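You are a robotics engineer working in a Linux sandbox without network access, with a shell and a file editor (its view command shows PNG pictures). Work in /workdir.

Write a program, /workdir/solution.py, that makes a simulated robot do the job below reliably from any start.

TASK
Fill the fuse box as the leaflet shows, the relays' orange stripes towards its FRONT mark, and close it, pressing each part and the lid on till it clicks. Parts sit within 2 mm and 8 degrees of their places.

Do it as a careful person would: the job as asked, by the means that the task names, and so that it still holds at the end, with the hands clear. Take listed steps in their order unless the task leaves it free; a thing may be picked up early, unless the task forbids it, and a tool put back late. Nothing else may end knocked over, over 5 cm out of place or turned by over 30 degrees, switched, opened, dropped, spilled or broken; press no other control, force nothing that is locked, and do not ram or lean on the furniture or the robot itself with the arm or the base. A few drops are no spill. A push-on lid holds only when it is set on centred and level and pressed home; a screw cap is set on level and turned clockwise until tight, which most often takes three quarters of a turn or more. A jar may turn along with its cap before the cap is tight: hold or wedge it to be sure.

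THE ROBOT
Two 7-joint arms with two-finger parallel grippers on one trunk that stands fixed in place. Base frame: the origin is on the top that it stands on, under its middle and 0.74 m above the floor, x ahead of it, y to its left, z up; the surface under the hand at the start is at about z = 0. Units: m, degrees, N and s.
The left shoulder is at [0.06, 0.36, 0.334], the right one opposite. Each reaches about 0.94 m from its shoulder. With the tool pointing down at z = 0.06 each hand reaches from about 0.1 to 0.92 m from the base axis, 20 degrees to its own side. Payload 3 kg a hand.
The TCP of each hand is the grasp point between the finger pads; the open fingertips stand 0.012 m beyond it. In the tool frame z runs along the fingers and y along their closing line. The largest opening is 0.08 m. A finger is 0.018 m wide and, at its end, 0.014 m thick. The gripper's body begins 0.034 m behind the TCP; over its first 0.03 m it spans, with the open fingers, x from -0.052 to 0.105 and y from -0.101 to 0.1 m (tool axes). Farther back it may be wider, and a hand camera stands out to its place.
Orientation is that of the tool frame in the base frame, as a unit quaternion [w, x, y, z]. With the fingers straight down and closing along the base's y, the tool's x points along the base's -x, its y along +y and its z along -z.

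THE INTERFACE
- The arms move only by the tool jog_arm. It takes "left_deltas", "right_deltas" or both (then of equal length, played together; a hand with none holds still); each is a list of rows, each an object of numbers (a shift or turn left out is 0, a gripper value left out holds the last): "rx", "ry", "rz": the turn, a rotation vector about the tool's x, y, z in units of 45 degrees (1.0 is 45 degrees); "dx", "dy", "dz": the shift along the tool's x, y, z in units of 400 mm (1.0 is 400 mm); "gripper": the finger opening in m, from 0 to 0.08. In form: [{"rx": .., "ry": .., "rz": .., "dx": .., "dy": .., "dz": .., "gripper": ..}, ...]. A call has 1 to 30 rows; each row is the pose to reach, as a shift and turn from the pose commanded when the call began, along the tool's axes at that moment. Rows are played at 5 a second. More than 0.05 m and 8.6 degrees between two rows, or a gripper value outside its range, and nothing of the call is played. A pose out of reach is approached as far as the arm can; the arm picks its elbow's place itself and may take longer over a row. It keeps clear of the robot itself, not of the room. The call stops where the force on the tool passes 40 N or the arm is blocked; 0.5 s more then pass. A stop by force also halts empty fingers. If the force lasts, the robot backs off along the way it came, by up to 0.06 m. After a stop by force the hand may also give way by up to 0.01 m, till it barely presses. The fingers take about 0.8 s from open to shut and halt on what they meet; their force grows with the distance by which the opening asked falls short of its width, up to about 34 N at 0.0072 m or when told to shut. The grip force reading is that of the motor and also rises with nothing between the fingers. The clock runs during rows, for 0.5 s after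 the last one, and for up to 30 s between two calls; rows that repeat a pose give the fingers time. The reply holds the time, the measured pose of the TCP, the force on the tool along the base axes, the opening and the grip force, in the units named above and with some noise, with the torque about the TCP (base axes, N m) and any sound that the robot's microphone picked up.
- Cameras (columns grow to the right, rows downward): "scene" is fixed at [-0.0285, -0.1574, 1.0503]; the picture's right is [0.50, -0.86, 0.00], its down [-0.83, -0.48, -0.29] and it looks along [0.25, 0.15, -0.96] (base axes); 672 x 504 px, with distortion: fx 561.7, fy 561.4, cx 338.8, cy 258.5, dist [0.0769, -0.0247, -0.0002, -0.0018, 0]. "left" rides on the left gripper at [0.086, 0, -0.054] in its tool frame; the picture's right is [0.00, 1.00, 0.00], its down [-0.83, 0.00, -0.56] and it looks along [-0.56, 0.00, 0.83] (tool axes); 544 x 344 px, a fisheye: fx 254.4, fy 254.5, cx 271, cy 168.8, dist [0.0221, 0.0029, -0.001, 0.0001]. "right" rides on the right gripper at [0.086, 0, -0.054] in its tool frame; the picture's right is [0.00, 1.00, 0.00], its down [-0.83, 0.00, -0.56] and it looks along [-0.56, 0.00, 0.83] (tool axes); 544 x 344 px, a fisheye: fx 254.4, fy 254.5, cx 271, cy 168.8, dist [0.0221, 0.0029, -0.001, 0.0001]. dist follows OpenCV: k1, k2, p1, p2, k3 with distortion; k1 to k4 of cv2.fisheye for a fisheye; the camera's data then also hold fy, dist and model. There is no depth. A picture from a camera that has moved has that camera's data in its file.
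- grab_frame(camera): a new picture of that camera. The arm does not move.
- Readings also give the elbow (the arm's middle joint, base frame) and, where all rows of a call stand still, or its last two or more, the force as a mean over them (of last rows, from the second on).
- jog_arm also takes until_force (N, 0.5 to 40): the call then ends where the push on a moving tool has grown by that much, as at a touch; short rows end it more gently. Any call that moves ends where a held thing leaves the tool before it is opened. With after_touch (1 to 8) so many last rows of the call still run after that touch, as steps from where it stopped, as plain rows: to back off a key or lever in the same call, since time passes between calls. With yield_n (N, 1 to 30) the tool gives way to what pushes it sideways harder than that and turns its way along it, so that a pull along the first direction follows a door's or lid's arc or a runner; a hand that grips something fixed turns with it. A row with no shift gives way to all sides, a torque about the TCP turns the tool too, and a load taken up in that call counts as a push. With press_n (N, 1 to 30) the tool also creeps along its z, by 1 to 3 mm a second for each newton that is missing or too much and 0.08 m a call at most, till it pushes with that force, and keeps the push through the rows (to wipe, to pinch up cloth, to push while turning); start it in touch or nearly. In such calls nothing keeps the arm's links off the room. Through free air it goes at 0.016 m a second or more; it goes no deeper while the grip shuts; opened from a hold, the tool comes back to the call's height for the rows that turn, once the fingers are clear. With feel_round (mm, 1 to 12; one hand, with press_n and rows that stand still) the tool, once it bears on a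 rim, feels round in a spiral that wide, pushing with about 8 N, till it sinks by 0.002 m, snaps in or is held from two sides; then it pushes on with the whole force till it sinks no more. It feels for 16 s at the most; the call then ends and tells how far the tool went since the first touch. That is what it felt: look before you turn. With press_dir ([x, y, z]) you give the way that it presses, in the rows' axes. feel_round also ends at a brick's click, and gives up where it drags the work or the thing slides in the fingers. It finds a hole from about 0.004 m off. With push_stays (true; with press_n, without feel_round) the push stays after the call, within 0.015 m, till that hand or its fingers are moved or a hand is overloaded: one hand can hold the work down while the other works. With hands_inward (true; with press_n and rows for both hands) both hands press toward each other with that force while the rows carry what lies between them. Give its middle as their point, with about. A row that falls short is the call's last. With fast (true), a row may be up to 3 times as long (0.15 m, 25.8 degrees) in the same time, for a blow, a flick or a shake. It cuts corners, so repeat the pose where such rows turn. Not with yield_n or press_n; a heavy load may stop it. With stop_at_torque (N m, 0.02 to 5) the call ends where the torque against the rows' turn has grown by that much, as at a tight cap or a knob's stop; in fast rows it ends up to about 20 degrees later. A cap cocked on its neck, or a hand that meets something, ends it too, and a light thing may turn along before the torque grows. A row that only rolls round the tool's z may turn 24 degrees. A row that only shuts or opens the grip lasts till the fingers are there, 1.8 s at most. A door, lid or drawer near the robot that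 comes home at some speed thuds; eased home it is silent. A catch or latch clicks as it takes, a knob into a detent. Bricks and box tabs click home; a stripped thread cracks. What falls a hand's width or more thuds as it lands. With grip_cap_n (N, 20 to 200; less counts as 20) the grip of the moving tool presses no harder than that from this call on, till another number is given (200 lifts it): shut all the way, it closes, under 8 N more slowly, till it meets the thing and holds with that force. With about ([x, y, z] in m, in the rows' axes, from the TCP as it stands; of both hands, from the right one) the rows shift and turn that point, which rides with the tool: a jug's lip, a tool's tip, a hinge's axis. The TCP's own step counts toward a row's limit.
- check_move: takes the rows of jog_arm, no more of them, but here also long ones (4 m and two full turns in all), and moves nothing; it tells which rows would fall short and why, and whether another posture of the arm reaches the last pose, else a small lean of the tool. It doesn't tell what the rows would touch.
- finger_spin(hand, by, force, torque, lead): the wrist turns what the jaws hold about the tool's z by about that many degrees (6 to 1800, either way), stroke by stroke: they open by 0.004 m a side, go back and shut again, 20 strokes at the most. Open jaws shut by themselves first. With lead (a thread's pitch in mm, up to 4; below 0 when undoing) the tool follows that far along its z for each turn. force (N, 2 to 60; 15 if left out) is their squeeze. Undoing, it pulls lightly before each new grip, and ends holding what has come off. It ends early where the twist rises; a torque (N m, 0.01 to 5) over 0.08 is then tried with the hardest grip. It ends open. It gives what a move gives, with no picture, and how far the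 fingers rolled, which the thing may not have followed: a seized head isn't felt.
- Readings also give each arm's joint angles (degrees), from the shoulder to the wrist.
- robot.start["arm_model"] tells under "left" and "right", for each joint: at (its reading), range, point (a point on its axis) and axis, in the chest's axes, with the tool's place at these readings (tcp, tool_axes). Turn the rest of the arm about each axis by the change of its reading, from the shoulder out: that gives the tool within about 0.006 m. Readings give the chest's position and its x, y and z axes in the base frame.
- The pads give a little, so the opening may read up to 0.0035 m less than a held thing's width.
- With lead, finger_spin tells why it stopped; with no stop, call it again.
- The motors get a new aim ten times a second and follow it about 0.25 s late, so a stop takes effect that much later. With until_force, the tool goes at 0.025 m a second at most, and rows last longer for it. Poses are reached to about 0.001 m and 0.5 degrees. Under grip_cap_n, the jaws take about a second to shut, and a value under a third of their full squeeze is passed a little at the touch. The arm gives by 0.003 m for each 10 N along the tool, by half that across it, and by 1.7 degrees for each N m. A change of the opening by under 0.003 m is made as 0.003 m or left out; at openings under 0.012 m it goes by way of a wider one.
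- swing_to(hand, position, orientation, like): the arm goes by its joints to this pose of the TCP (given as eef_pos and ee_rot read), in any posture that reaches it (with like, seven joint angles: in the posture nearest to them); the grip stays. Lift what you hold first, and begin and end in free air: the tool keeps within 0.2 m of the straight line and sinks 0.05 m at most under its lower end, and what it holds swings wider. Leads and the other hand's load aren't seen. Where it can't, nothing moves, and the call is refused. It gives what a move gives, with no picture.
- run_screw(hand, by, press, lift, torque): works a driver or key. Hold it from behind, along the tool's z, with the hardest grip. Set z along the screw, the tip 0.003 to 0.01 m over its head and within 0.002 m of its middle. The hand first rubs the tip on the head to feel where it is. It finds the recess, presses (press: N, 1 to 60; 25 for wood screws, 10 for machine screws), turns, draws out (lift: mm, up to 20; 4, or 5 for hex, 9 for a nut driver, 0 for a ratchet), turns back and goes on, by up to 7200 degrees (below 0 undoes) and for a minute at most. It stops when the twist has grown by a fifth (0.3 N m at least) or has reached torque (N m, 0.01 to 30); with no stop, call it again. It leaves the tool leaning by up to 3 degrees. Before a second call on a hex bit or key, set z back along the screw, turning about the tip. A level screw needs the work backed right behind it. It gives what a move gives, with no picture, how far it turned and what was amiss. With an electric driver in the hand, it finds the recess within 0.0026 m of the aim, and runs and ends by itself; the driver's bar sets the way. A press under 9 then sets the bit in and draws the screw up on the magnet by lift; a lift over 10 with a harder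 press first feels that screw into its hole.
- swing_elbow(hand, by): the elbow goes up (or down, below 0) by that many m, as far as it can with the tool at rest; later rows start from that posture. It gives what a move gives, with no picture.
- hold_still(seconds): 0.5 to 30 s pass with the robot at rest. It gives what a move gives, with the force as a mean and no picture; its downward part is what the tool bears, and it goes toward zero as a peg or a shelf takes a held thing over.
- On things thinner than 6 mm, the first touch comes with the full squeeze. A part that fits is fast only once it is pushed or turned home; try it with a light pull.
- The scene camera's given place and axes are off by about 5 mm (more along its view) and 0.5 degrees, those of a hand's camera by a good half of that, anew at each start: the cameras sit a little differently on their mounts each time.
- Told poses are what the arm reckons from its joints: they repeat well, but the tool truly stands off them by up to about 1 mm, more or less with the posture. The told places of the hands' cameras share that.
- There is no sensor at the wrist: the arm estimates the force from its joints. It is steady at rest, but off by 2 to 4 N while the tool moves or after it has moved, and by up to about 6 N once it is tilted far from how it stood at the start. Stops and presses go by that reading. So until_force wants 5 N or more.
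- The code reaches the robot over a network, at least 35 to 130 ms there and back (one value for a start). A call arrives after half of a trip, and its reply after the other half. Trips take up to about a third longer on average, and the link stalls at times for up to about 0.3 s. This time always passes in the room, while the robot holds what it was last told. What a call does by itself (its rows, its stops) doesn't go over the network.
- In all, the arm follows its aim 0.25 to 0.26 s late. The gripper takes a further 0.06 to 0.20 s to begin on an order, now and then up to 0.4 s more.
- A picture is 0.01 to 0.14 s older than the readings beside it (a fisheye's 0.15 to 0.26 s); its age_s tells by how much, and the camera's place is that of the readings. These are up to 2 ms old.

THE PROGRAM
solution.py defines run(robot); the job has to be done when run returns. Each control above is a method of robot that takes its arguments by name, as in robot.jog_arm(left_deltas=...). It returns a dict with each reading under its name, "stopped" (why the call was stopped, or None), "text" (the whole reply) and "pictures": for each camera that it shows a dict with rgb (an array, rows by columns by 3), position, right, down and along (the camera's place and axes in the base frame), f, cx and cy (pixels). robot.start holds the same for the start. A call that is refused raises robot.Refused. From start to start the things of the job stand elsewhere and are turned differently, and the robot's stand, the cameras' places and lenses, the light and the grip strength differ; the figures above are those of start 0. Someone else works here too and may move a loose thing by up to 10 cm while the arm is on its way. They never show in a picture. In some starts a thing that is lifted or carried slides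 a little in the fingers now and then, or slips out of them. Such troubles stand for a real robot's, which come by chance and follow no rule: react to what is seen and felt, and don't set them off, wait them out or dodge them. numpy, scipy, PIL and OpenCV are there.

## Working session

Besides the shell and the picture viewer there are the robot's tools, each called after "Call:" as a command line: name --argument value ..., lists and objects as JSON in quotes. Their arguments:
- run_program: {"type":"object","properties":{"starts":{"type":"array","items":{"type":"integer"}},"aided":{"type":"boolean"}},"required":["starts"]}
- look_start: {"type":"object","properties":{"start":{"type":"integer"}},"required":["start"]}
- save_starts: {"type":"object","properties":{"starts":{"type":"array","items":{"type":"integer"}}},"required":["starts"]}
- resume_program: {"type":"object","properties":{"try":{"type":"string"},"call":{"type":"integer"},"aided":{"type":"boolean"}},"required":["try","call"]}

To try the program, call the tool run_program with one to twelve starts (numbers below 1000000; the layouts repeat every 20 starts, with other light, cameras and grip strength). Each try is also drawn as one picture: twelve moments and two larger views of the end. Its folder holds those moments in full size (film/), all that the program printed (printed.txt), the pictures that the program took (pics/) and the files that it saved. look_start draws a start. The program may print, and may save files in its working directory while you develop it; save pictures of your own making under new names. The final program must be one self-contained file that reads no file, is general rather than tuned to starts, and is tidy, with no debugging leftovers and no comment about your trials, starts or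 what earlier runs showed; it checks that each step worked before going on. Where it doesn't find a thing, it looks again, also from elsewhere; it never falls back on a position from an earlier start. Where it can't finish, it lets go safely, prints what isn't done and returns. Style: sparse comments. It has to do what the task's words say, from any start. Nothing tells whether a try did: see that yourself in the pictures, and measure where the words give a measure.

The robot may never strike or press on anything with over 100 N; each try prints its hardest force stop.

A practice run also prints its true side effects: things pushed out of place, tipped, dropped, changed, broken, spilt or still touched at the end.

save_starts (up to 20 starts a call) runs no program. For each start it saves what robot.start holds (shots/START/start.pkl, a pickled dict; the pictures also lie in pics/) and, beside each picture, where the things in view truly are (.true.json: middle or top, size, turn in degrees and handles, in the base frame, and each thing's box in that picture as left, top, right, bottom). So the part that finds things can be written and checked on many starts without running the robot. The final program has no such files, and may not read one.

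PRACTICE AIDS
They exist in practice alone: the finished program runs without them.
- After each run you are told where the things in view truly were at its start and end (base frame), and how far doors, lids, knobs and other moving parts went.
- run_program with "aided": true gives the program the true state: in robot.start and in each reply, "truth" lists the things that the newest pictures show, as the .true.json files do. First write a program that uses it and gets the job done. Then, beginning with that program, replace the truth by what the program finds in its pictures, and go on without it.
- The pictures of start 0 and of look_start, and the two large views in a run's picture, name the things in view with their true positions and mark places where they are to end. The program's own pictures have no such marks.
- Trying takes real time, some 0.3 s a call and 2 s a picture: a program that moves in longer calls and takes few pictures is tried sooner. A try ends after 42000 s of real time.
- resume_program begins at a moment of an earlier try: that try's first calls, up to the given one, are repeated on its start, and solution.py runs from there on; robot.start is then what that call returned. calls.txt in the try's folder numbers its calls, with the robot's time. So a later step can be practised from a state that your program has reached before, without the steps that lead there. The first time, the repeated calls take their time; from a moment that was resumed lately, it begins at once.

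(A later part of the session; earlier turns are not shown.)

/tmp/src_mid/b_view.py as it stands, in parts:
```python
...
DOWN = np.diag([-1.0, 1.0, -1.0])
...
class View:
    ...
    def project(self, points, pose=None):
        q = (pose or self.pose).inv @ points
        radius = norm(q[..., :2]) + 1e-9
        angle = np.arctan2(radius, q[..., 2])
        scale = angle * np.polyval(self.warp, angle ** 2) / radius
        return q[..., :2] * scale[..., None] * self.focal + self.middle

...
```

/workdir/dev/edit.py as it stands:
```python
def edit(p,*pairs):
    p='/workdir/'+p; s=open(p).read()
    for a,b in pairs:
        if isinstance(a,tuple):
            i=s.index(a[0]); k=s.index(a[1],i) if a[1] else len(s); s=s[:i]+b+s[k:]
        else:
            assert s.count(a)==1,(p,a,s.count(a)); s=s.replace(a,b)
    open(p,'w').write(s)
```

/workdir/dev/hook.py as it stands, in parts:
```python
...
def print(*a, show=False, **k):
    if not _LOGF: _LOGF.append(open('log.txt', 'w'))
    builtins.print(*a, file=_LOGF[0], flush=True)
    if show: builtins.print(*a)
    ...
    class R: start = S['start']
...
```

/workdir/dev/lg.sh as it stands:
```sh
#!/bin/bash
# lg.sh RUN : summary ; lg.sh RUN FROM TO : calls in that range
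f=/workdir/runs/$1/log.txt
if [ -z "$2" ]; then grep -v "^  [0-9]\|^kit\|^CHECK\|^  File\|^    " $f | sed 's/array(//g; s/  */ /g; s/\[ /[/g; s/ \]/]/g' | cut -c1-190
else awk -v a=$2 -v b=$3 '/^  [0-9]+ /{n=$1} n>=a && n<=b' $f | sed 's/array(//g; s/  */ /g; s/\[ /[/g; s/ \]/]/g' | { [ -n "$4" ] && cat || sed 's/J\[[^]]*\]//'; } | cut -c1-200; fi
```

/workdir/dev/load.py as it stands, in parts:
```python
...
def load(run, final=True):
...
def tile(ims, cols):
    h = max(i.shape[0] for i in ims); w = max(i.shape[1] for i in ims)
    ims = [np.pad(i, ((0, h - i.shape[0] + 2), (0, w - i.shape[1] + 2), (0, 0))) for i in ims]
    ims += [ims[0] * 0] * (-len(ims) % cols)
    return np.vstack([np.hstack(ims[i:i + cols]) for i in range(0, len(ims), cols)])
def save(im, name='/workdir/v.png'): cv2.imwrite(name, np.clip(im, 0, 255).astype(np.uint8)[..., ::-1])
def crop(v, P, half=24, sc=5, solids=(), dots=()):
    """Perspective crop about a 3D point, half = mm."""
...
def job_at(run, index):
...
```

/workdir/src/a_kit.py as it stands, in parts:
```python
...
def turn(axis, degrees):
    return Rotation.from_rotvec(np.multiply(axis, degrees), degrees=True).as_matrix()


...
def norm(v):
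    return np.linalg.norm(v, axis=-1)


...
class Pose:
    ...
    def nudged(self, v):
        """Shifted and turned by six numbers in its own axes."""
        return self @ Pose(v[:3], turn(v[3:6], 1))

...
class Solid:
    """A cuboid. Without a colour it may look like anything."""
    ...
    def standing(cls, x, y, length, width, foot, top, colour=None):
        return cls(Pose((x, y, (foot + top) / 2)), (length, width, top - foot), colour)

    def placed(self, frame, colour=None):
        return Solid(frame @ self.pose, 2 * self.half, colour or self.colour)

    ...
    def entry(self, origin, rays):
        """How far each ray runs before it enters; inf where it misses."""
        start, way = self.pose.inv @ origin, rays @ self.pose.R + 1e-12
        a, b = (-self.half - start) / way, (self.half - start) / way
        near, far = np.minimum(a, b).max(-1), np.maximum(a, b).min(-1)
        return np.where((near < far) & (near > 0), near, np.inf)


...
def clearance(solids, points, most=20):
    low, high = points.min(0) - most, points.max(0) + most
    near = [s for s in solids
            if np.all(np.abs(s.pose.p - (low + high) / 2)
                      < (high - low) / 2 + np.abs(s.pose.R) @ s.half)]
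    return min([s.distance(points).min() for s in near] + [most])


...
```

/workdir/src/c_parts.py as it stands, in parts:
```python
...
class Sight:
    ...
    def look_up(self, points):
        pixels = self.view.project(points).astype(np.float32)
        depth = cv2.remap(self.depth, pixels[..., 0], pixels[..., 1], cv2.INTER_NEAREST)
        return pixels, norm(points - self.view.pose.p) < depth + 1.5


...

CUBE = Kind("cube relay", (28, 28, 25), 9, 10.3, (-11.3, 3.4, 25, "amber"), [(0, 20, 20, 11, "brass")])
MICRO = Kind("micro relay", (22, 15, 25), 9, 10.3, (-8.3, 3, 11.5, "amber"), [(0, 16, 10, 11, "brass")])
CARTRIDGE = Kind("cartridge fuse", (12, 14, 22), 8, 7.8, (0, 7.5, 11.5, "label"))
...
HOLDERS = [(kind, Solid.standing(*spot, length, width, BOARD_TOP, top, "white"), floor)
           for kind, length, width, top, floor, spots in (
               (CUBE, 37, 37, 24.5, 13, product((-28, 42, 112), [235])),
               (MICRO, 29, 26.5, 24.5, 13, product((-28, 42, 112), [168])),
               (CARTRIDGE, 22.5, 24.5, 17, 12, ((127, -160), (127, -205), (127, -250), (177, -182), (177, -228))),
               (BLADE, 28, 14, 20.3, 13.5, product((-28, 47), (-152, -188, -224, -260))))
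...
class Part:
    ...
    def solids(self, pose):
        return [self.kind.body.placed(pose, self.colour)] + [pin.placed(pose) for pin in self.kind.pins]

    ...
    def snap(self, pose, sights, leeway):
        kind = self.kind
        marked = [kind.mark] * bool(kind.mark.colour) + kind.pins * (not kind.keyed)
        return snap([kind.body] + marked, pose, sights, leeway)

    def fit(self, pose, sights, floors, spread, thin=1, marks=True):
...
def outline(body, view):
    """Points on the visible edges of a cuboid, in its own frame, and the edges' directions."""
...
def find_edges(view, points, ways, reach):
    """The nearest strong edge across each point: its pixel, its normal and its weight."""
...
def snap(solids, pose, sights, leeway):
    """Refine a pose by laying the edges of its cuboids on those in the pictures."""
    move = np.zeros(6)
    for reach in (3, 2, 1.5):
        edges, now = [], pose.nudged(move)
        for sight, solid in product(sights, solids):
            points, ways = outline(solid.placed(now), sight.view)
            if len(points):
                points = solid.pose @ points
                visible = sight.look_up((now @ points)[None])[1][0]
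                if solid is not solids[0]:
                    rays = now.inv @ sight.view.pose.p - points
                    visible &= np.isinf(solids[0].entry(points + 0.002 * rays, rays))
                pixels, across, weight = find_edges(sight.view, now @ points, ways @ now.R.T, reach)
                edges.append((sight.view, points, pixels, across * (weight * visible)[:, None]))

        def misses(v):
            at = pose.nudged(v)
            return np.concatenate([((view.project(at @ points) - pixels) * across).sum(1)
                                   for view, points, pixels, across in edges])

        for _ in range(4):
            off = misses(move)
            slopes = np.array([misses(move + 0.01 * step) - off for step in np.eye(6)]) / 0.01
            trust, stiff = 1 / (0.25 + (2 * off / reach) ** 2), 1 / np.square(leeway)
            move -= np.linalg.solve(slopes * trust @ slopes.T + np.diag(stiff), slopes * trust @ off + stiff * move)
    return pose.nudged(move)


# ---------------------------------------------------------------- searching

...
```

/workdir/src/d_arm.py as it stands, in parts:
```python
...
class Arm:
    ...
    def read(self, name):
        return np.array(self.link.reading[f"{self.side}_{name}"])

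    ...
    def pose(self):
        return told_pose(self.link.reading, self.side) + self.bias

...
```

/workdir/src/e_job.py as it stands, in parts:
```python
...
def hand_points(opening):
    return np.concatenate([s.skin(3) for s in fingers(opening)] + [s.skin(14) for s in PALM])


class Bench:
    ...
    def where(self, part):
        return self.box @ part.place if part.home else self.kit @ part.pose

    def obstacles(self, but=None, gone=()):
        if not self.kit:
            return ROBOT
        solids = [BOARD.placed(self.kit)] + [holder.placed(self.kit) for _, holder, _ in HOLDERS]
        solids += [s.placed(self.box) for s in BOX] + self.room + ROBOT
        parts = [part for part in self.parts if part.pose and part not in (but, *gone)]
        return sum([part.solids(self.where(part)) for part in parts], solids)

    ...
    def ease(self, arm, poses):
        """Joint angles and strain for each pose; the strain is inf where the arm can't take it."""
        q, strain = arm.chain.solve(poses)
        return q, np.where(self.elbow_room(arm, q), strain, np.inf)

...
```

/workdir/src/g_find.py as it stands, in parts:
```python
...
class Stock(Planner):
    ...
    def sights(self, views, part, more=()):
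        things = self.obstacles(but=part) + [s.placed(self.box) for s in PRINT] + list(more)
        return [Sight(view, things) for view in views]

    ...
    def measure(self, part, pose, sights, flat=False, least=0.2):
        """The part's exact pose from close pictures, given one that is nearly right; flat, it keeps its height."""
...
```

```bash
cd /workdir && bash dev/lg.sh 024_start209 160 205 J| grep -v "CHECK"; grep -n "heard" runs/024_start209/log.txt | sed 's/.*\[.heard/heard/' | sort | uniq -c
```

```text
 160 299s r jog30 p[227.7 222.3 119.] r[-0.2 0.2 -179.8] F[-1 0 0] w79.6 J[65 27 9 115 -6 38 -102] 
 161 view 30
measure black cube relay q-0.77 rough [2.3 3.2 -3.4] [-2.6 -0.7 3.7] fine [1.2 3.3 -4.6] [0.8 1.7 1.3]
find black cube relay 1 [1664, 953] ([-24.25, 232.43, 22.57]), [-0.04, -0.08, -1.]), [0.01, 1. , -0.08]))
PLAN black cube relay pass right 1.5
 163 327s r jog6 p[258.5 227.2 92.6] r[3.4 6.8 179.6] F[0 0 0] w35.7 J[63 34 9 107 -6 44 -105] 
 164 328s r jog2 p[258.5 227.3 87.1] r[3.4 6.8 179.6] F[-1 1 1] w35.7 J[63 34 8 107 -6 44 -105] 
 165 view 31
 166 329s r jog2 p[233. 227.4 88.3] r[4. 6.8 179.6] F[0 0 -1] w35.7 J[66 33 8 109 -5 43 -104] 
 167 330s r jog2 p[232.7 226.3 75.4] r[4.1 7. 179.6] F[-1 0 0] w35.7 J[66 35 8 109 -5 42 -103] 
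 168 view 32
measure black cube relay q0.82 rough [-0. 0.2 -1.7] [-0.4 -1. 3.2] fine [-1.2 0.8 -1.6] [2.3 0.4 3.]
 169 332s r jog2 p[231. 225.6 57.6] r[-3.7 -6.9 -177.2] F[-1 0 0] w35.7 J[66 37 8 109 -6 40 -105] 
 170 335s r jog11 p[230.2 225. 42.] r[-3.7 -6.9 -177.3] F[-1 0 0] w35.7 J[66 38 8 109 -7 38 -105] 
 171 337s r jog2 p[230.4 225.2 42.8] r[-3.7 -6.7 -177.3] F[0 1 2] w28.1 J[66 38 8 109 -7 38 -105] 
held [-0.08 0. 22.76] [-127.22 -127.22 0.13]
 172 338s r jog5 p[229.8 224.4 59.7] r[-3.7 -6.9 -177.3] F[-1 1 0] w27.9 J[65 36 9 109 -7 40 -105] 
 173 340s r jog6 p[230.2 224.5 99.4] r[-3.7 -6.9 -177.3] F[-1 0 -1] w27.9 J[64 32 10 110 -6 44 -105] 
 175 347s r jog30 p[423.6 -26.1 291.4] r[41.7 50.8 -8.6] F[0 2 2] w27.9 J[34 10 -12 123 58 91 7] 
 176 349s r jog10 p[491.8 -114.5 359.1] r[54.1 77.7 -54.1] F[0 2 1] w27.9 J[23 7 -20 128 80 104 43] 
 178 355s l jog24 p[399.5 138.5 359.5] r[-83.8 58.7 83.9] F[-2 -3 4] w36.4 J[17 -34 -4 169 113 66 39] 
 179 357s r jog7 p[457.3 -20.2 358.8] r[54.6 77.5 -54.6] F[0 2 2] w27.7 J[29 4 -13 132 88 93 44] 
 180 359s l jog7 p[430. 54.9 304.] r[-83.5 58.9 83.3] F[-1 -2 4] w36.4 J[23 -12 2 159 129 68 25] 
 181 view 33
 182 361s l jog6 p[436.3 38. 359.8] r[-83.4 58.9 83.4] F[-2 -2 2] w36.4 J[24 -19 4 156 129 61 33] 
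 183 view 34
measure black cube relay q0.20 rough [-3.5 -1. -0.3] [-1.5 -1.3 7.6] fine [-3.5 -0.8 -0.2] [-2.6 -2. 9.3]
 184 364s l jog6 p[434.7 21.2 357.3] r[-93. 54.3 87.6] F[-1 -2 5] w36.4 J[27 -18 8 157 148 58 22] 
 185 367s l jog11 p[442.1 6.4 358.8] r[-92.9 54.4 87.4] F[-2 -2 4] w36.4 J[27 -16 9 154 149 57 22] 
 186 368s l jog2 p[443.3 8.6 358.6] r[-92.6 54.8 87.4] F[2 0 4] w17.0 J[27 -16 8 154 148 57 22] 
 187 370s l jog2 p[444.3 9.5 358.7] r[-92.2 55.2 87.2] F[-2 -4 4] w36.0 J[27 -16 8 154 147 58 23] 
SETBACK the fingers did not close on the black cube relay
 188 372s r jog5 p[467.3 -48.1 358.9] r[54.4 77.5 -54.5] F[0 2 1] w27.5 J[27 5 -14 132 86 96 43] 
 189 374s l jog5 p[427.5 32.5 357.3] r[-92.8 54.2 87.4] F[-1 -4 4] w36.0 J[26 -20 7 159 147 58 23] 
 190 375s l jog2 p[427.6 32.5 357.2] r[-92.8 54.2 87.4] F[0 -4 4] w36.0 J[26 -20 7 159 147 58 23] 
 191 376s l swi0 p[427.5 32.5 357.2] r[-92.8 54.2 87.4] F[0 -4 4] w36.0 J[26 -20 7 159 147 58 23] 
 193 381s l jog25 p[526.3 358.6 431.8] r[0.3 -0.6 1.3] F[0 -2 2] w36.0 J[0 -17 1 123 0 74 1] 
 194 382s l jog2 p[534.8 360.1 429.2] r[-0.1 0.2 0.] F[0 -2 1] w36.0 J[0 -15 0 121 0 75 0] 
 196 388s r jog20 p[535.7 -359. 429.1] r[-0.2 0. 0.1] F[0 1 -1] w27.5 J[17 -16 -15 121 -4 74 4] 
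SETBACK no free way for the right hand
 198 395s r jog24 p[453.2 226.5 100.1] r[0.1 0. 0.3] F[0 -1 1] w27.5 J[49 44 9 88 -8 48 60] 
 199 396s r jog2 p[455.1 224.9 98.1] r[0. 0. -0.2] F[0 0 0] w27.5 J[49 44 8 88 -8 48 60] 
 200 398s r jog6 p[455. 225.4 46.2] r[0.1 0. -0.1] F[0 0 -1] w27.5 J[50 50 8 87 -8 44 61] 
 201 399s r jog12 p[455.1 225.9 41.2] r[0. 0. -0.1] F[-1 1 1] w27.5 J[50 51 8 86 -8 43 61] stopped in row 6 (right hand): the force on the tool changed by as much as was asked; the commanded pose now 
 202 402s r jog7 p[455. 225.3 59.2] r[0.1 0. -0.2] F[0 0 0] w34.5 J[50 48 8 87 -8 45 61] 
 203 402s r jog2 p[455.3 225.5 88.3] r[0.1 0. -0.2] F[0 -1 1] w34.5 J[49 46 8 88 -8 47 60] 
 205 408s r jog24 p[534.1 -361.5 428.4] r[0. -0.2 0.1] F[0 0 1] w34.5 J[15 -16 -14 122 -4 74 3] 
     20 heard: snap']
```

```bash
cd /workdir && cat > /tmp/t.py <<'EOF'
exec(open('dev/load.py').read())
L, vs = load('024_start209')
sel = [v for v in vs if 1428 <= v.entry['call'] <= 1475]
for v in sel:
    print(v.index, v.entry['call'], v.side, [ (t['name'], t['centre']) for t in (v.truth or []) if 'lid' in t['name'] or 'box' in t['name']], len(v.truth or []))
print(sel[-1].truth[:2])
save(tile([v.rgb for v in sel[2:]], 2))
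L2, vs2 = load('024_start205')
for v in vs2[-3:]: print([ (t['name'], t['centre']) for t in (v.truth or []) if 'lid' in t['name'] or 'box' in t['name']])
EOF
python /tmp/t.py
```

```text
171 1429 left [] 16
172 1432 left [] 16
173 1441 left [] 16
174 1459 left [] 16
175 1462 left [] 16
176 1465 left [] 16
177 1470 right [] 16
178 1473 right [] 16
[{'name': 'black cube relay', 'centre': [0.297, 0.076, 0.045], 'size': [0.028, 0.028, 0.036], 'yaw': -90.0, 'tilt': 0, 'foot_top_z': [0.028, 0.063]}, {'name': 'grey cube relay', 'centre': [0.297, 0.032, 0.045], 'size': [0.028, 0.028, 0.036], 'yaw': -91.0, 'tilt': 0, 'foot_top_z': [0.028, 0.063]}]
[]
[]
[]
```

View /workdir/v.png

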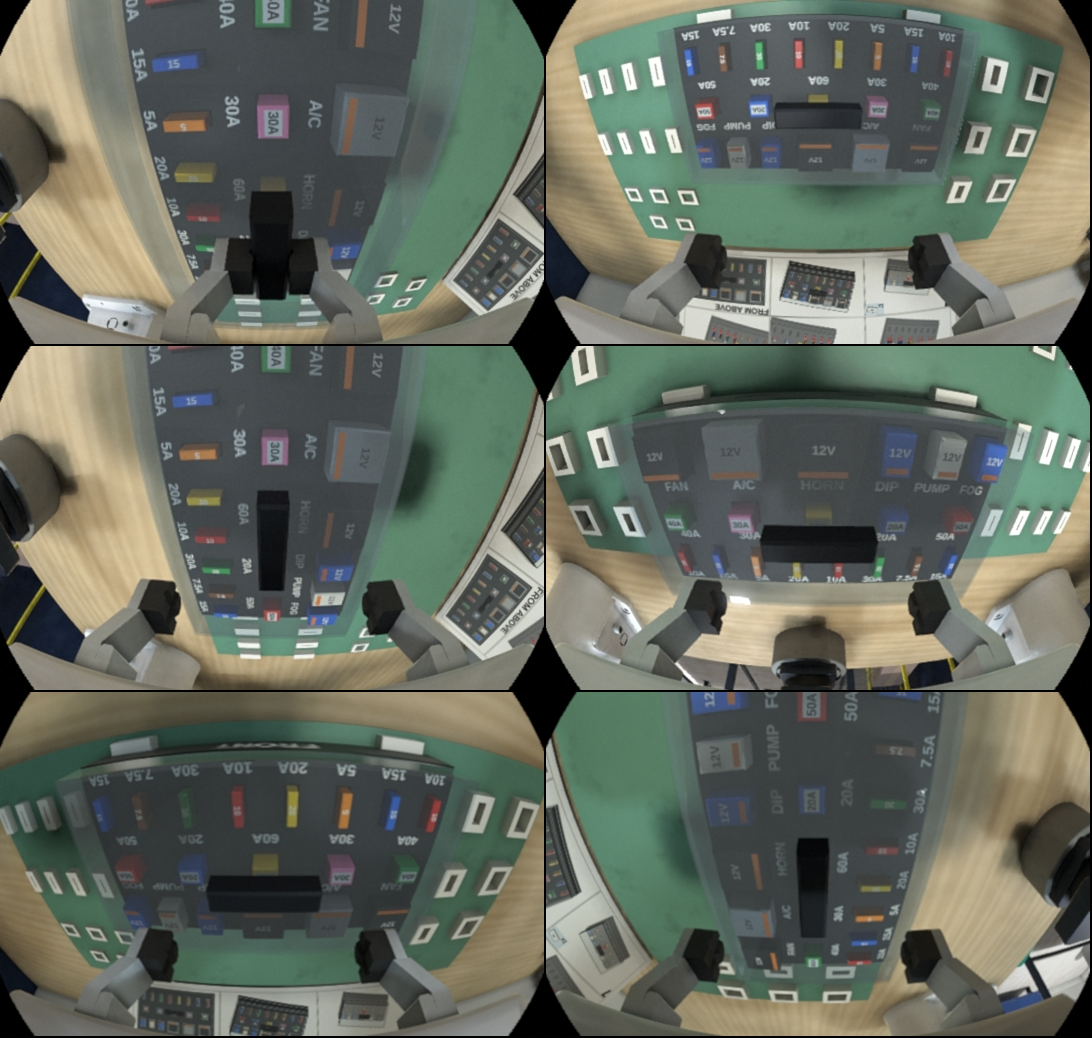

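```bash
cd /workdir && cat > /tmp/t.py <<'EOF'
exec(open('dev/load.py').read())
L, vs = load('024_start209')
for i in (28,29,30,31,32,33,34):
    v=vs[i]; print(i, v.entry['call'], [t for t in v.truth if 'black' in t['name'] and t['centre'][1]>-0.05 and abs(t['centre'][0]-0.297)>0.01])
save(tile([vs[i].rgb for i in (30,31,32,34)], 2))
j = job_at('024_start202', 7)
p = j.parts[2]; print(p.pose.p, j.kit.p)
arm = j.arms[0]
for yaw in (0,90,180,-90):
  tool = j.where(p) @ Pose((0,0,-9.5), turn(Z,yaw) @ DOWN)
  looks = [tool] + [tool @ Pose((s,0,-45)) for s in (-55,-35,25,0)]
  for a in j.arms:
    print(yaw, a.side, j.ease(a, looks)[1], [round(clearance(j.obstacles(but=p), q @ hand_points(36)),1) for q in looks])
EOF
python /tmp/t.py; bash dev/lg.sh 024_start209 143 160 | grep -v CHECK; grep -B1 "^offer" runs/024_start209/log.txt | grep -v "^--" | paste - - | sed 's/ J\[[^]]*\]//; s/  */ /g; s/p\[.*r\[[^]]*\]//' | head -42
```

```text
28 145 [{'name': 'black cube relay', 'centre': [0.227, 0.225, 0.031], 'size': [0.028, 0.028, 0.036], 'yaw': -90.0, 'tilt': 0, 'foot_top_z': [0.014, 0.049]}]
29 156 [{'name': 'black cube relay', 'centre': [0.228, 0.224, 0.031], 'size': [0.028, 0.028, 0.036], 'yaw': -87.0, 'tilt': 0, 'foot_top_z': [0.014, 0.049]}]
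30 161 [{'name': 'black cube relay', 'centre': [0.228, 0.224, 0.031], 'size': [0.028, 0.028, 0.036], 'yaw': -87.0, 'tilt': 0, 'foot_top_z': [0.014, 0.049]}]
31 165 [{'name': 'black cube relay', 'centre': [0.228, 0.224, 0.031], 'size': [0.028, 0.028, 0.036], 'yaw': -87.0, 'tilt': 0, 'foot_top_z': [0.014, 0.049]}]
32 168 [{'name': 'black cube relay', 'centre': [0.228, 0.224, 0.031], 'size': [0.028, 0.028, 0.036], 'yaw': -87.0, 'tilt': 0, 'foot_top_z': [0.014, 0.049]}]
33 181 [{'name': 'black cube relay', 'centre': [0.454, -0.01, 0.357], 'size': [0.028, 0.028, 0.036], 'yaw': 22.0, 'tilt': 92, 'foot_top_z': [0.342, 0.372]}]
34 183 [{'name': 'black cube relay', 'centre': [0.454, -0.01, 0.357], 'size': [0.028, 0.028, 0.036], 'yaw': 22.0, 'tilt': 92, 'foot_top_z': [0.342, 0.372]}]
[-28. 235.  49.] [206.09  40.36   0.  ]
0 right [0. 0. 0. 0. 0.] [np.float64(-32.8), np.float64(-4.5), np.float64(-4.6), np.float64(-32.9), np.float64(-32.8)]
0 left [inf inf inf inf inf] [np.float64(-32.8), np.float64(-4.5), np.float64(-4.6), np.float64(-32.9), np.float64(-32.8)]
90 right [0. 0. 0. 0. 0.] [np.float64(-33.8), np.float64(-41.3), np.float64(-34.5), np.float64(-8.8), np.float64(-33.8)]
90 left [inf inf inf inf inf] [np.float64(-33.8), np.float64(-41.3), np.float64(-34.5), np.float64(-8.8), np.float64(-33.8)]
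180 right [0. 0. 0. 0. 0.] [np.float64(2.1), np.float64(-41.7), np.float64(-23.9), np.float64(0.8), np.float64(-4.5)]
180 left [inf inf inf inf inf] [np.float64(2.1), np.float64(-41.7), np.float64(-23.9), np.float64(0.8), np.float64(-4.5)]
-90 right [0.1  0.13 0.12 0.11 0.12] [np.float64(-33.8), np.float64(-4.5), np.float64(-4.5), np.float64(-34.5), np.float64(-33.8)]
-90 left [inf inf inf inf inf] [np.float64(-33.8), np.float64(-4.5), np.float64(-4.5), np.float64(-34.5), np.float64(-33.8)]
 143 264s r jog2 p[226.9 224.6 95.7] r[-0.1 -0.3 90.2] F[-1 0 0] w36.0  
 144 265s r jog2 p[227. 225.1 83.2] r[-0.1 -0.3 90.2] F[0 1 0] w36.0  
 145 view 28
measure black cube relay flat q0.72 rough [1. -3. -0.] [-0. 0. -5.2] fine [0.8 -2. -0.] [-0. 0. -0.2]
stripe [0.74 0.19 0.25 0.39]
 146 267s r jog2 p[228.1 223.2 66.8] r[-0.1 -0.3 90.2] F[0 0 0] w36.0  
 147 270s r jog11 p[227.9 223.1 50.2] r[-0.1 -0.3 90.2] F[-1 -1 1] w36.0  
 148 271s r jog2 p[227.9 223.2 50.5] r[-0.1 -0.3 90.2] F[-1 -1 1] w27.0  
held [0.41 -0. 2.3] [0.06 0.06 90.]
 149 273s r jog5 p[227.4 223.1 68.6] r[-0.1 -0.3 90.2] F[0 0 0] w27.0  
 REFUSED a part slipped out of the fingers
SETBACK a part slipped out of the fingers
 151 275s r jog5 p[227.7 222.7 131.8] r[-0.1 -0.3 90.1] F[0 0 1] w0.0  
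 153 281s r jog25 p[535.6 -360. 428.2] r[0. 0.3 0.2] F[0 0 0] w0.0  
 155 286s l jog19 p[274.8 -10.3 180.2] r[0. 0. 0.2] F[0 0 1] w79.7  
 156 view 29
box 19 [0.38 0.1 -0.16] [-0.26 -0.58 -0.16]
 158 292s l jog19 p[535. 360.7 429.5] r[0. -0.1 -0.1] F[0 -1 0] w79.7  
 160 299s r jog30 p[227.7 222.3 119.] r[-0.2 0.2 -179.8] F[-1 0 0] w79.6  
 103 203s r jog13  F[-1 -3 6] w27.0 	offer (0, 0) 11.8
 105 207s r jog13  F[2 0 3] w27.0 	offer (1.6, 0) 12.1
 107 211s r jog13  F[0 1 5] w27.0 	offer (-1.6, 0) 7.6
 132 249s r jog13  F[-2 -2 6] w27.0 	offer (0, 0) 10.0
 242 483s l jog13  F[-1 -1 4] w27.4 	offer (0, 0) 8.4
 271 533s r jog13  F[0 3 6] w21.6 	offer (0, 0) 7.7
 295 568s r jog13  F[ 0 -1 1] w21.6 	offer (0, 0) 10.5
 298 574s r jog13  F[-3 0 6] w21.6 	offer (1.6, 0) 7.1
 324 615s l jog13  F[ 0 -2 2] w21.6 	offer (0, 0) 10.9
 326 619s l jog13  F[-1 -2 4] w21.6 	offer (1.6, 0) 11.3
 328 623s l jog13  F[-1 -2 2] w21.6 	offer (-1.6, 0) 9.5
 357 667s r jog7  F[ 0 -1 6] w11.1 	offer (0, 0) 5.7
 385 711s l jog7  F[ 0 -3 5] w11.1 	offer (0, 0) 6.3
 410 748s l jog7  F[-1 -2 5] w11.1 	offer (0, 0) 6.6
 435 784s l jog7  F[ 0 -1 6] w11.1 	offer (0, 0) 6.8
 461 820s l jog7  F[-2 1 6] w11.1 	offer (0, 0) 6.5
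 487 858s l jog8  F[0 0 6] w4.1 	offer (0, 0) 6.5
 489 861s l jog8  F[-2 0 4] w4.1 	offer (1.6, 0) 6.5
 491 864s l jog8  F[ 0 -2 1] w4.1 	offer (-1.6, 0) 9.0
 494 868s l jog8  F[0 0 7] w4.1 	offer (0, 1.2) 6.0
 522 912s l jog8  F[ 0 -3 7] w4.1 	offer (0, 0) 6.0
 665 1180s r jog8  F[-1 -3 8] w3.7 	offer (0, 0) 6.2
 667 1184s r jog8  F[-2 -2 6] w3.7 	offer (1.6, 0) 6.9
 669 1187s r jog8  F[ 0 -2 5] w3.7 	offer (-1.6, 0) 7.5
 671 1190s r jog8  F[-2 -2 7] w3.7 	offer (0, 1.2) 8.8
 673 1193s r jog8  F[-2 0 6] w3.7 	offer (0, -1.2) 8.4
 675 1196s r jog8  F[ 0 -1 6] w3.7 	offer (3.2, 0) 9.5
 677 1199s r jog8  F[-4 -1 9] w3.7 	offer (-3.2, 0) 11.8
 695 1227s r jog8  F[-2 -3 7] w3.7 	offer (0, 0) 6.8
 697 1230s r jog8  F[ 0 -1 6] w3.7 	offer (1.6, 0) 6.8
 699 1233s r jog8  F[-1 -1 2] w3.7 	offer (-1.6, 0) 7.9
 702 1237s r jog8  F[-1 0 1] w3.7 	offer (0, 1.2) 7.8
 705 1242s r jog8  F[-1 -1 7] w3.7 	offer (0, -1.2) 6.0
 740 1300s l jog8  F[-1 1 9] w3.7 	offer (0, 0) 5.9
 766 1336s l jog8  F[-1 0 7] w3.7 	offer (0, 0) 7.6
 768 1340s l jog8  F[-2 -1 6] w3.7 	offer (1.6, 0) 7.9
 770 1343s l jog8  F[ 0 -1 6] w3.7 	offer (-1.6, 0) 7.6
 772 1346s l jog8  F[-1 -1 6] w3.7 	offer (0, 1.2) 7.5
 774 1349s l jog8  F[-1 -4 4] w3.7 	offer (0, -1.2) 7.4
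 776 1352s l jog8  F[-5 -1 8] w3.7 	offer (3.2, 0) 10.3
 778 1355s l jog8  F[-1 -1 7] w3.7 	offer (-3.2, 0) 8.0
 796 1383s l jog8  F[ 0 -2 6] w3.7 	offer (0, 0) 6.3
```

View /workdir/v.png

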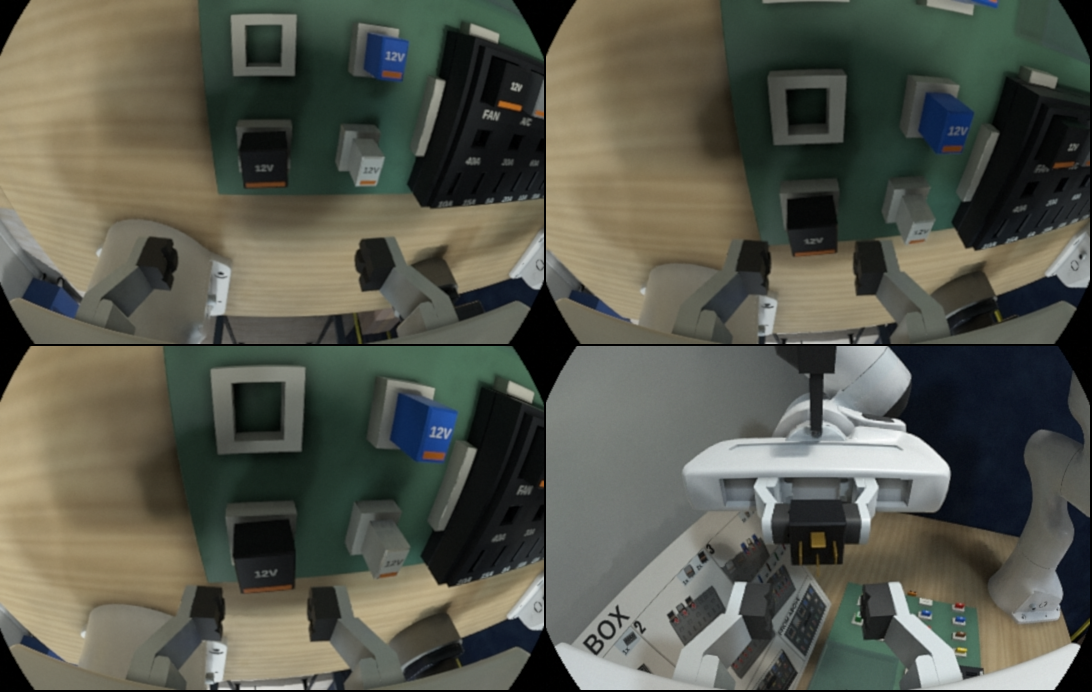

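```bash
cd /workdir && cat > dev/picks.py <<'EOF'
exec(open('/workdir/dev/load.py').read())
def picks(run):
    """(job, part, views, truth centre) for each approach of a run."""
    L, vs = load(run)
    for i, S in enumerate(L['states']):
        if S['tag'].startswith('advance'):
            j = job_at(run, i); nxt = L['states'][i + 1]['call'] if i + 1 < len(L['states']) else 1e9
            views = [v for v in vs if S['call'] < v.entry['call'] <= nxt][:2]
            if len(views) < 2: continue
            cands = [p for p in j.parts if p.name == S['tag'][8:] and p.pose and not p.home]
            part = min(cands, key=lambda p: norm(j.where(p).p - views[1].tool.p))
            mid = j.where(part) @ (0, 0, -part.kind.height / 2)
            T = [t for t in views[1].truth or [] if t['name'] == part.name and norm(np.multiply(t['centre'], 1000) - mid) < 12]
            yield j, part, views, T and T[0]
EOF
cat > /tmp/t.py <<'EOF'
exec(open('dev/picks.py').read())
ims=[]
for run in ('024_start205','024_start209','024_start202'):
    out=[]
    for j, part, views, T in picks(run):
        pose = j.where(part)
        if not any(norm(part.pose.p[:2]-h.pose.p[:2])<0.01 for _,h,_ in HOLDERS): continue
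        import io, contextlib
        with contextlib.redirect_stdout(io.StringIO()): fine = j.measure(part, pose, j.sights(views, part), flat=True)
        d = (fine.p - pose.p) @ views[1].tool.R
        out.append('%s/%s %s(%.1f,%.1f)' % (part.colour[:3], part.kind.name[:2], views[1].side[0], d[0], d[1]))
        if part.kind is CUBE and run!='024_start202': ims += [crop(v, pose @ (0,0,-10), 26, 4.5, part.solids(fine)[:1]) for v in views]
    print(run, '  '.join(out))
save(tile(ims, 6))
EOF
python /tmp/t.py
```

```text
024_start205 bla/cu r(1.4,0.3)  gre/cu r(0.6,-0.7)  bla/cu r(1.5,-1.1)  blu/mi r(0.2,-0.4)  whi/mi r(-0.7,-0.3)  blu/mi l(-0.5,0.9)  gre/ca r(0.7,1.3)  pin/ca l(-0.3,-0.7)  yel/ca l(-0.4,-0.9)  blu/ca l(-0.3,-1.0)  red/ca l(0.1,-0.7)  red/bl l(-0.8,0.5)  blu/bl l(-1.3,0.4)  ora/bl l(-1.0,0.8)  yel/bl l(0.7,0.1)  red/bl r(1.0,0.2)  gre/bl l(0.8,-0.3)  bro/bl l(0.7,-0.1)  blu/bl l(0.9,-0.1)
024_start209 bla/cu r(-0.9,-0.4)  gre/cu r(0.9,-0.1)  bla/cu r(2.0,-0.8)  blu/mi r(0.4,0.2)  whi/mi r(0.9,0.3)  blu/mi l(-0.5,0.1)  gre/ca r(0.7,1.0)  pin/ca l(-1.4,-1.2)  yel/ca l(-1.8,-1.3)  blu/ca l(-0.3,-1.3)  red/ca l(-0.4,-1.3)  red/bl l(-1.2,0.3)  blu/bl l(-1.3,0.2)  yel/bl l(-0.9,-0.0)  red/bl l(-1.5,-0.0)  gre/bl l(-1.1,-0.2)  bro/bl l(-1.1,0.1)  blu/bl l(-1.3,-0.1)
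024_start202 bla/cu r(0.5,0.2)  gre/cu r(-0.3,1.3)
```

View /workdir/v.png

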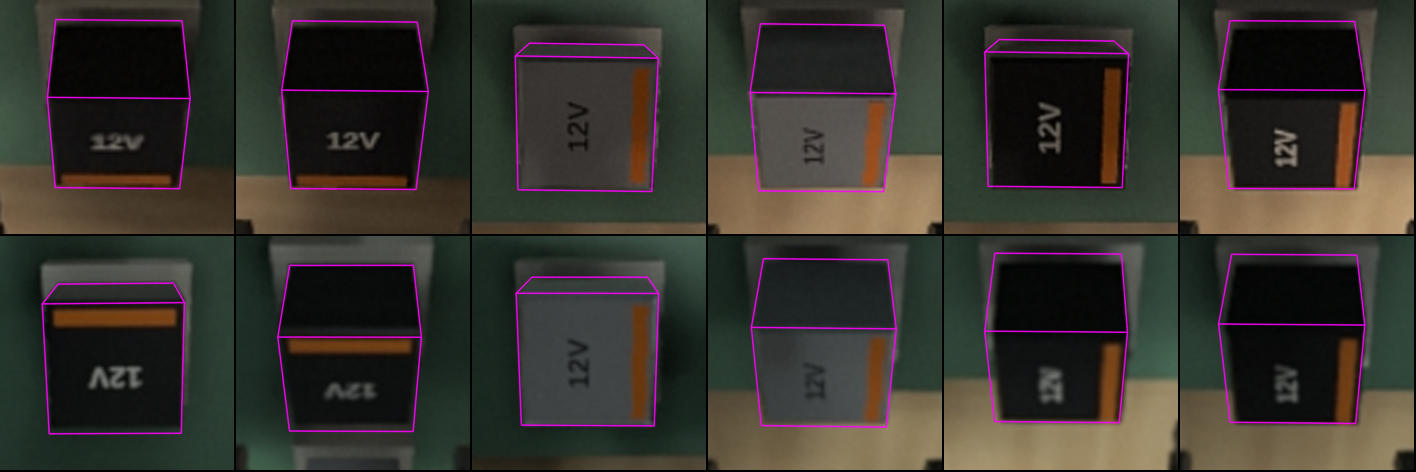

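```bash
cd /workdir && cat > /tmp/t.py <<'EOF'
exec(open('dev/picks.py').read())
import io, contextlib, collections
res = collections.defaultdict(list)
for run in ('024_start205','024_start209','024_start202'):
    for j, part, views, T in picks(run):
        pose = j.where(part)
        if pose.R[2,2] < 0.99: continue
        sights = j.sights(views, part)
        with contextlib.redirect_stdout(io.StringIO()):
            try: fine = j.measure(part, pose, sights, flat=True)
            except Setback: continue
        k = part.kind
        # free fit: x,y,yaw,z + size x, size y, bottom, mark x
        v = np.zeros(8)
        def model(v):
            P = fine.nudged([v[0], v[1], v[3], 0, 0, v[2]])
            out = [Solid.standing(0, 0, k.size[0] + v[4], k.size[1] + v[5], -k.size[2] - v[6], 0)]
            if k.mark.colour: out.append(Solid(k.mark.pose + v[7] * X, 2 * k.mark.half))
            return P, out
        for reach in (4, 3, 2.5, 2):
            P, sol = model(v); E = []
            for s in sights:
                for i, so in enumerate(sol):
                    pts, ways = outline(so.placed(P), s.view)
                    if not len(pts): continue
                    W = P @ (so.pose @ pts); vis = s.look_up(W[None])[1][0]
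                    px, ac, w = find_edges(s.view, W, ways @ P.R.T, reach)
                    E.append((s.view, i, pts / so.half, px, ac * (w * vis)[:, None]))
            def mis(u):
                P, sol = model(u)
                return np.concatenate([((vw.project(P @ (sol[i].pose @ (q * sol[i].half))) - px) * ac).sum(1) for vw, i, q, px, ac in E] + [u * (0.3,0.3,0.2,1.0,0.3,0.3,0.3,0.3)])
            v = least_squares(mis, v, loss='soft_l1', f_scale=0.4).x
        res[k.name].append(v[3:])
        if k is CUBE: print(run, part.colour, v.round(1))
for k, r in res.items(): print(k, len(r), 'z,sx,sy,h,mark', np.median(r, 0), np.std(r, 0))
EOF
python /tmp/t.py
```

```text
024_start205 black [-1.3  0.2 -0.2 -1.3  0.6 -0.3 -2.3 -0.1]
024_start205 grey [-0.3 -0.8  0.8  0.8 -0.1 -1.6  0.2  0.9]
024_start205 black [-0.6  0.2  0.3  1.4 -1.  -1.5 -0.6  0.9]
024_start209 black [ 0.1  0.2 -0.  -1.  -2.4 -0.4  1.3  0.4]
024_start209 grey [-0.1  0.6 -0.1 -0.3  0.1 -1.2  0.4  0.6]
024_start209 black [-0.8  1.3  0.2 -0.9 -0.9 -0.7 -2.3  0.8]
024_start209 black [-0.4 -0.  -0.1 -0.5 -0.4  0.  -3.2  0.4]
024_start202 black [-0.1  0.2 -0.  -0.3 -2.5 -0.5  0.   0.3]
024_start202 grey [-0.2 -0.2  0.6 -0.3  0.1 -0.7  0.1  0.5]
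cube relay 9 z,sx,sy,h,mark [-0.34 -0.36 -0.68  0.01  0.47] [0.81 1.02 0.53 1.44 0.32]
micro relay 6 z,sx,sy,h,mark [-0.71  0.34 -0.66 -1.06  0.49] [1.05 0.24 0.57 0.67 0.1 ]
cartridge fuse 10 z,sx,sy,h,mark [-0.12  0.02 -2.23 -0.   -0.05] [0.56 0.16 0.4  0.   0.1 ]
blade fuse 17 z,sx,sy,h,mark [-0.15 -0.35 -0.49 -0.09  0.  ] [0.46 0.47 0.2  0.4  0.  ]
lid 3 z,sx,sy,h,mark [-1.72 -0.33 -0.25 -2.44  0.  ] [0.27 0.29 0.98 1.74 0.  ]
```

```bash
cd /workdir && cat > /tmp/t.py <<'EOF'
exec(open('dev/picks.py').read())
import io, contextlib
ims=[]; seen=set()
for run in ('024_start205','024_start209'):
    for j, part, views, T in picks(run):
        pose = j.where(part)
        if T and part.kind.name not in seen: seen.add(part.kind.name); print(T)
        if part.kind in (CARTRIDGE,) and part.colour in ('pink','yellow','blue') or part.kind is MICRO and part.colour=='white':
            with contextlib.redirect_stdout(io.StringIO()): fine = j.measure(part, pose, j.sights(views, part), flat=True)
            ims += [crop(v, pose @ (0,0,-8), 16, 7.5, [part.solids(fine)[0], part.kind.mark.placed(fine)]) for v in views]
save(tile(ims, 6))
EOF
python /tmp/t.py; grep -h -A3 "measure.*cartridge" runs/0{17,18,19,20,21,22}*/log.txt | grep -o " w[0-9.]* " | sort | uniq -c; grep -h -B1 "^held" runs/02[0-2]*/log.txt | grep -o " w[0-9.]* " | sort | uniq -c
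```

```text
{'name': 'black cube relay', 'centre': [0.227, 0.225, 0.031], 'size': [0.028, 0.028, 0.036], 'yaw': -90.0, 'tilt': 0, 'foot_top_z': [0.014, 0.049]}
{'name': 'blue micro relay', 'centre': [0.297, 0.158, 0.031], 'size': [0.015, 0.022, 0.036], 'yaw': -90.0, 'tilt': 0, 'foot_top_z': [0.014, 0.049]}
{'name': 'green cartridge fuse', 'centre': [0.432, -0.192, 0.023], 'size': [0.014, 0.012, 0.022], 'yaw': -90.0, 'tilt': 0, 'foot_top_z': [0.012, 0.034]}
{'name': 'red blade fuse', 'centre': [0.302, -0.198, 0.023], 'size': [0.005, 0.019, 0.019], 'yaw': -90.0, 'tilt': 0, 'foot_top_z': [0.014, 0.032]}
      1  w10.7 
      1  w11.0 
      1  w12.9 
      2  w20.0 
      2  w20.4 
      2  w21.8 
      1  w12.9 
      1  w13.7 
      2  w17.6 
      1  w3.6 
      1  w34.5 
      1  w34.7 
      2  w4.0 
```

View /workdir/v.png

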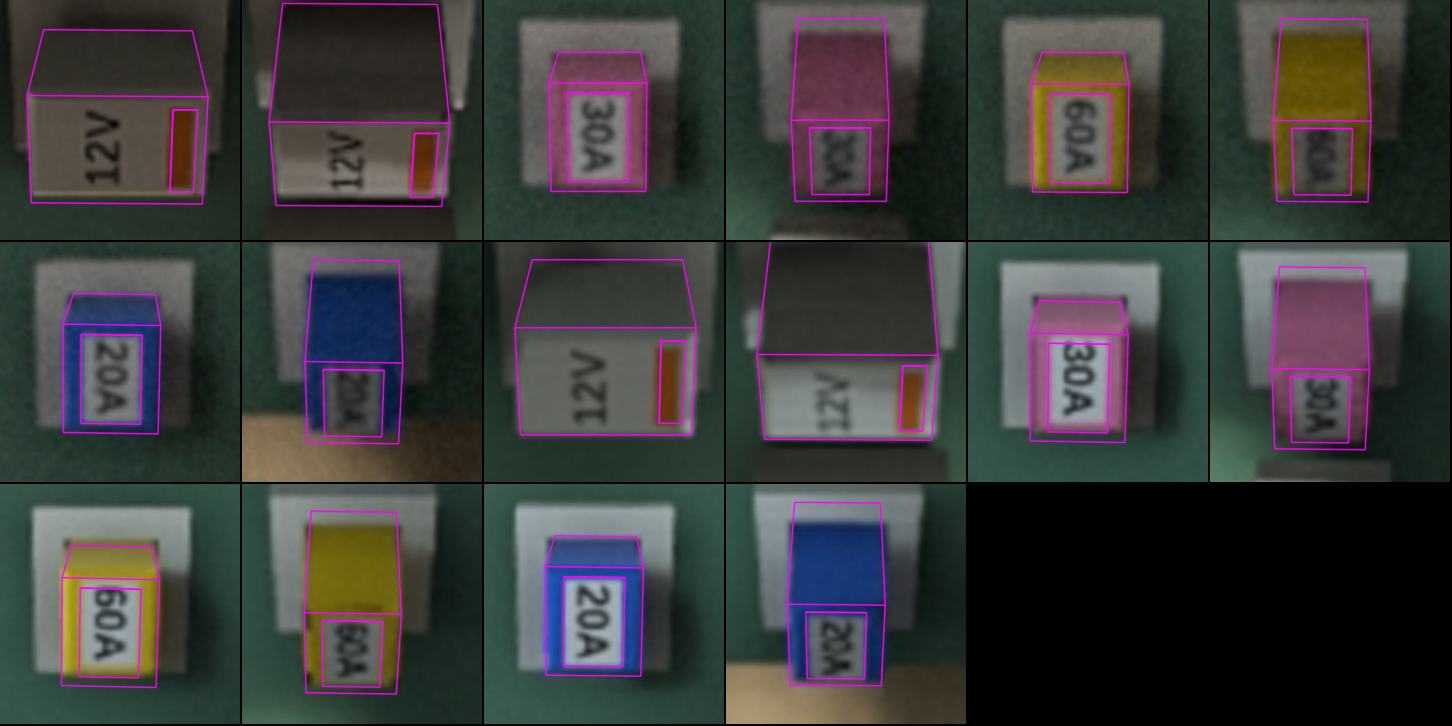

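```bash
cd /workdir && python - <<'EOF'
exec(open('/workdir/dev/edit.py').read())
edit('src/c_parts.py',
 ('(-11.3, 3.4, 25, "amber")', '(-10.8, 3.4, 24.5, "amber")'), ('(-8.3, 3, 11.5, "amber")', '(-7.8, 3, 11, "amber")'),
 ('''        return snap([kind.body] + marked, pose, sights, leeway)
''', '''        ways = (np.array(leeway[:3]) > 0.5) * (sights[-1].view.pose.R.T[:2] @ pose.R)
        starts = [pose] + [pose @ Pose(step * way / norm(way)) for way in ways for step in (-1.2, 1.2)]
        return max((snap([kind.body] + marked, start, sights, leeway) for start in starts), key=lambda f: f[0])[1]
'''),
 ('''    """Refine a pose by laying the edges of its cuboids on those in the pictures."""''', '''    """Refine a pose by laying the edges of its cuboids on those in the pictures; gives a score too."""'''),
 ('''    return pose.nudged(move)


# ---------------------------------------------------------------- searching''', '''    weights = np.concatenate([norm(across) for *_, across in edges])
    return weights @ np.exp(-(misses(move) / (weights + 1e-9)) ** 2), pose.nudged(move)


# ---------------------------------------------------------------- searching'''))
EOF
cat > /tmp/t.py <<'EOF'
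exec(open('dev/picks.py').read())
ims=[]
for run in ('024_start205','024_start209','024_start202'):
    out=[]
    for j, part, views, T in picks(run):
        pose = j.where(part)
        if not any(norm(part.pose.p[:2]-h.pose.p[:2])<0.01 for _,h,_ in HOLDERS): continue
        import io, contextlib
        t=time.time()
        with contextlib.redirect_stdout(io.StringIO()): fine = j.measure(part, pose, j.sights(views, part), flat=True)
        d = (fine.p - pose.p) @ views[1].tool.R
        out.append('%s/%s %s(%.1f,%.1f)' % (part.colour[:3], part.kind.name[:2], views[1].side[0], d[0], d[1]))
        if part.kind is CUBE and run!='024_start202': ims += [crop(v, pose @ (0,0,-10), 26, 4.5, part.solids(fine)[:1]+[CUBE.mark.placed(fine)]) for v in views]
    print(run, '  '.join(out), time.time()-t)
save(tile(ims, 6))
EOF
python /tmp/t.py
```

```text
024_start205 bla/cu r(1.2,0.2)  gre/cu r(0.5,-0.6)  bla/cu r(1.3,-0.8)  blu/mi r(0.2,-0.2)  whi/mi r(0.5,-0.1)  blu/mi l(0.1,0.8)  gre/ca r(0.7,1.3)  pin/ca l(0.1,-0.7)  yel/ca l(-0.2,-0.9)  blu/ca l(-0.3,-1.0)  red/ca l(0.1,-0.6)  red/bl l(-0.9,0.7)  blu/bl l(-1.3,0.4)  ora/bl l(-1.0,0.8)  yel/bl l(0.6,0.1)  red/bl r(1.0,0.2)  gre/bl l(0.8,-0.3)  bro/bl l(0.7,-0.1)  blu/bl l(0.9,-0.2) 0.8639657497406006
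024_start209 bla/cu r(-0.4,-0.4)  gre/cu r(0.9,0.1)  bla/cu r(1.9,-0.5)  blu/mi r(0.4,0.3)  whi/mi r(0.9,0.4)  blu/mi l(-0.5,0.0)  gre/ca r(0.7,1.0)  pin/ca l(-0.1,-1.2)  yel/ca l(-0.5,-1.3)  blu/ca l(-0.3,-1.3)  red/ca l(-0.4,-1.3)  red/bl l(-1.3,0.1)  blu/bl l(-1.3,0.2)  yel/bl l(-0.9,-0.2)  red/bl l(-1.8,-0.0)  gre/bl l(-1.1,-0.3)  bro/bl l(-1.1,0.1)  blu/bl l(-1.3,-0.1) 0.8096415996551514
024_start202 bla/cu r(1.0,0.1)  gre/cu r(-0.3,1.4) 0.6700918674468994
```

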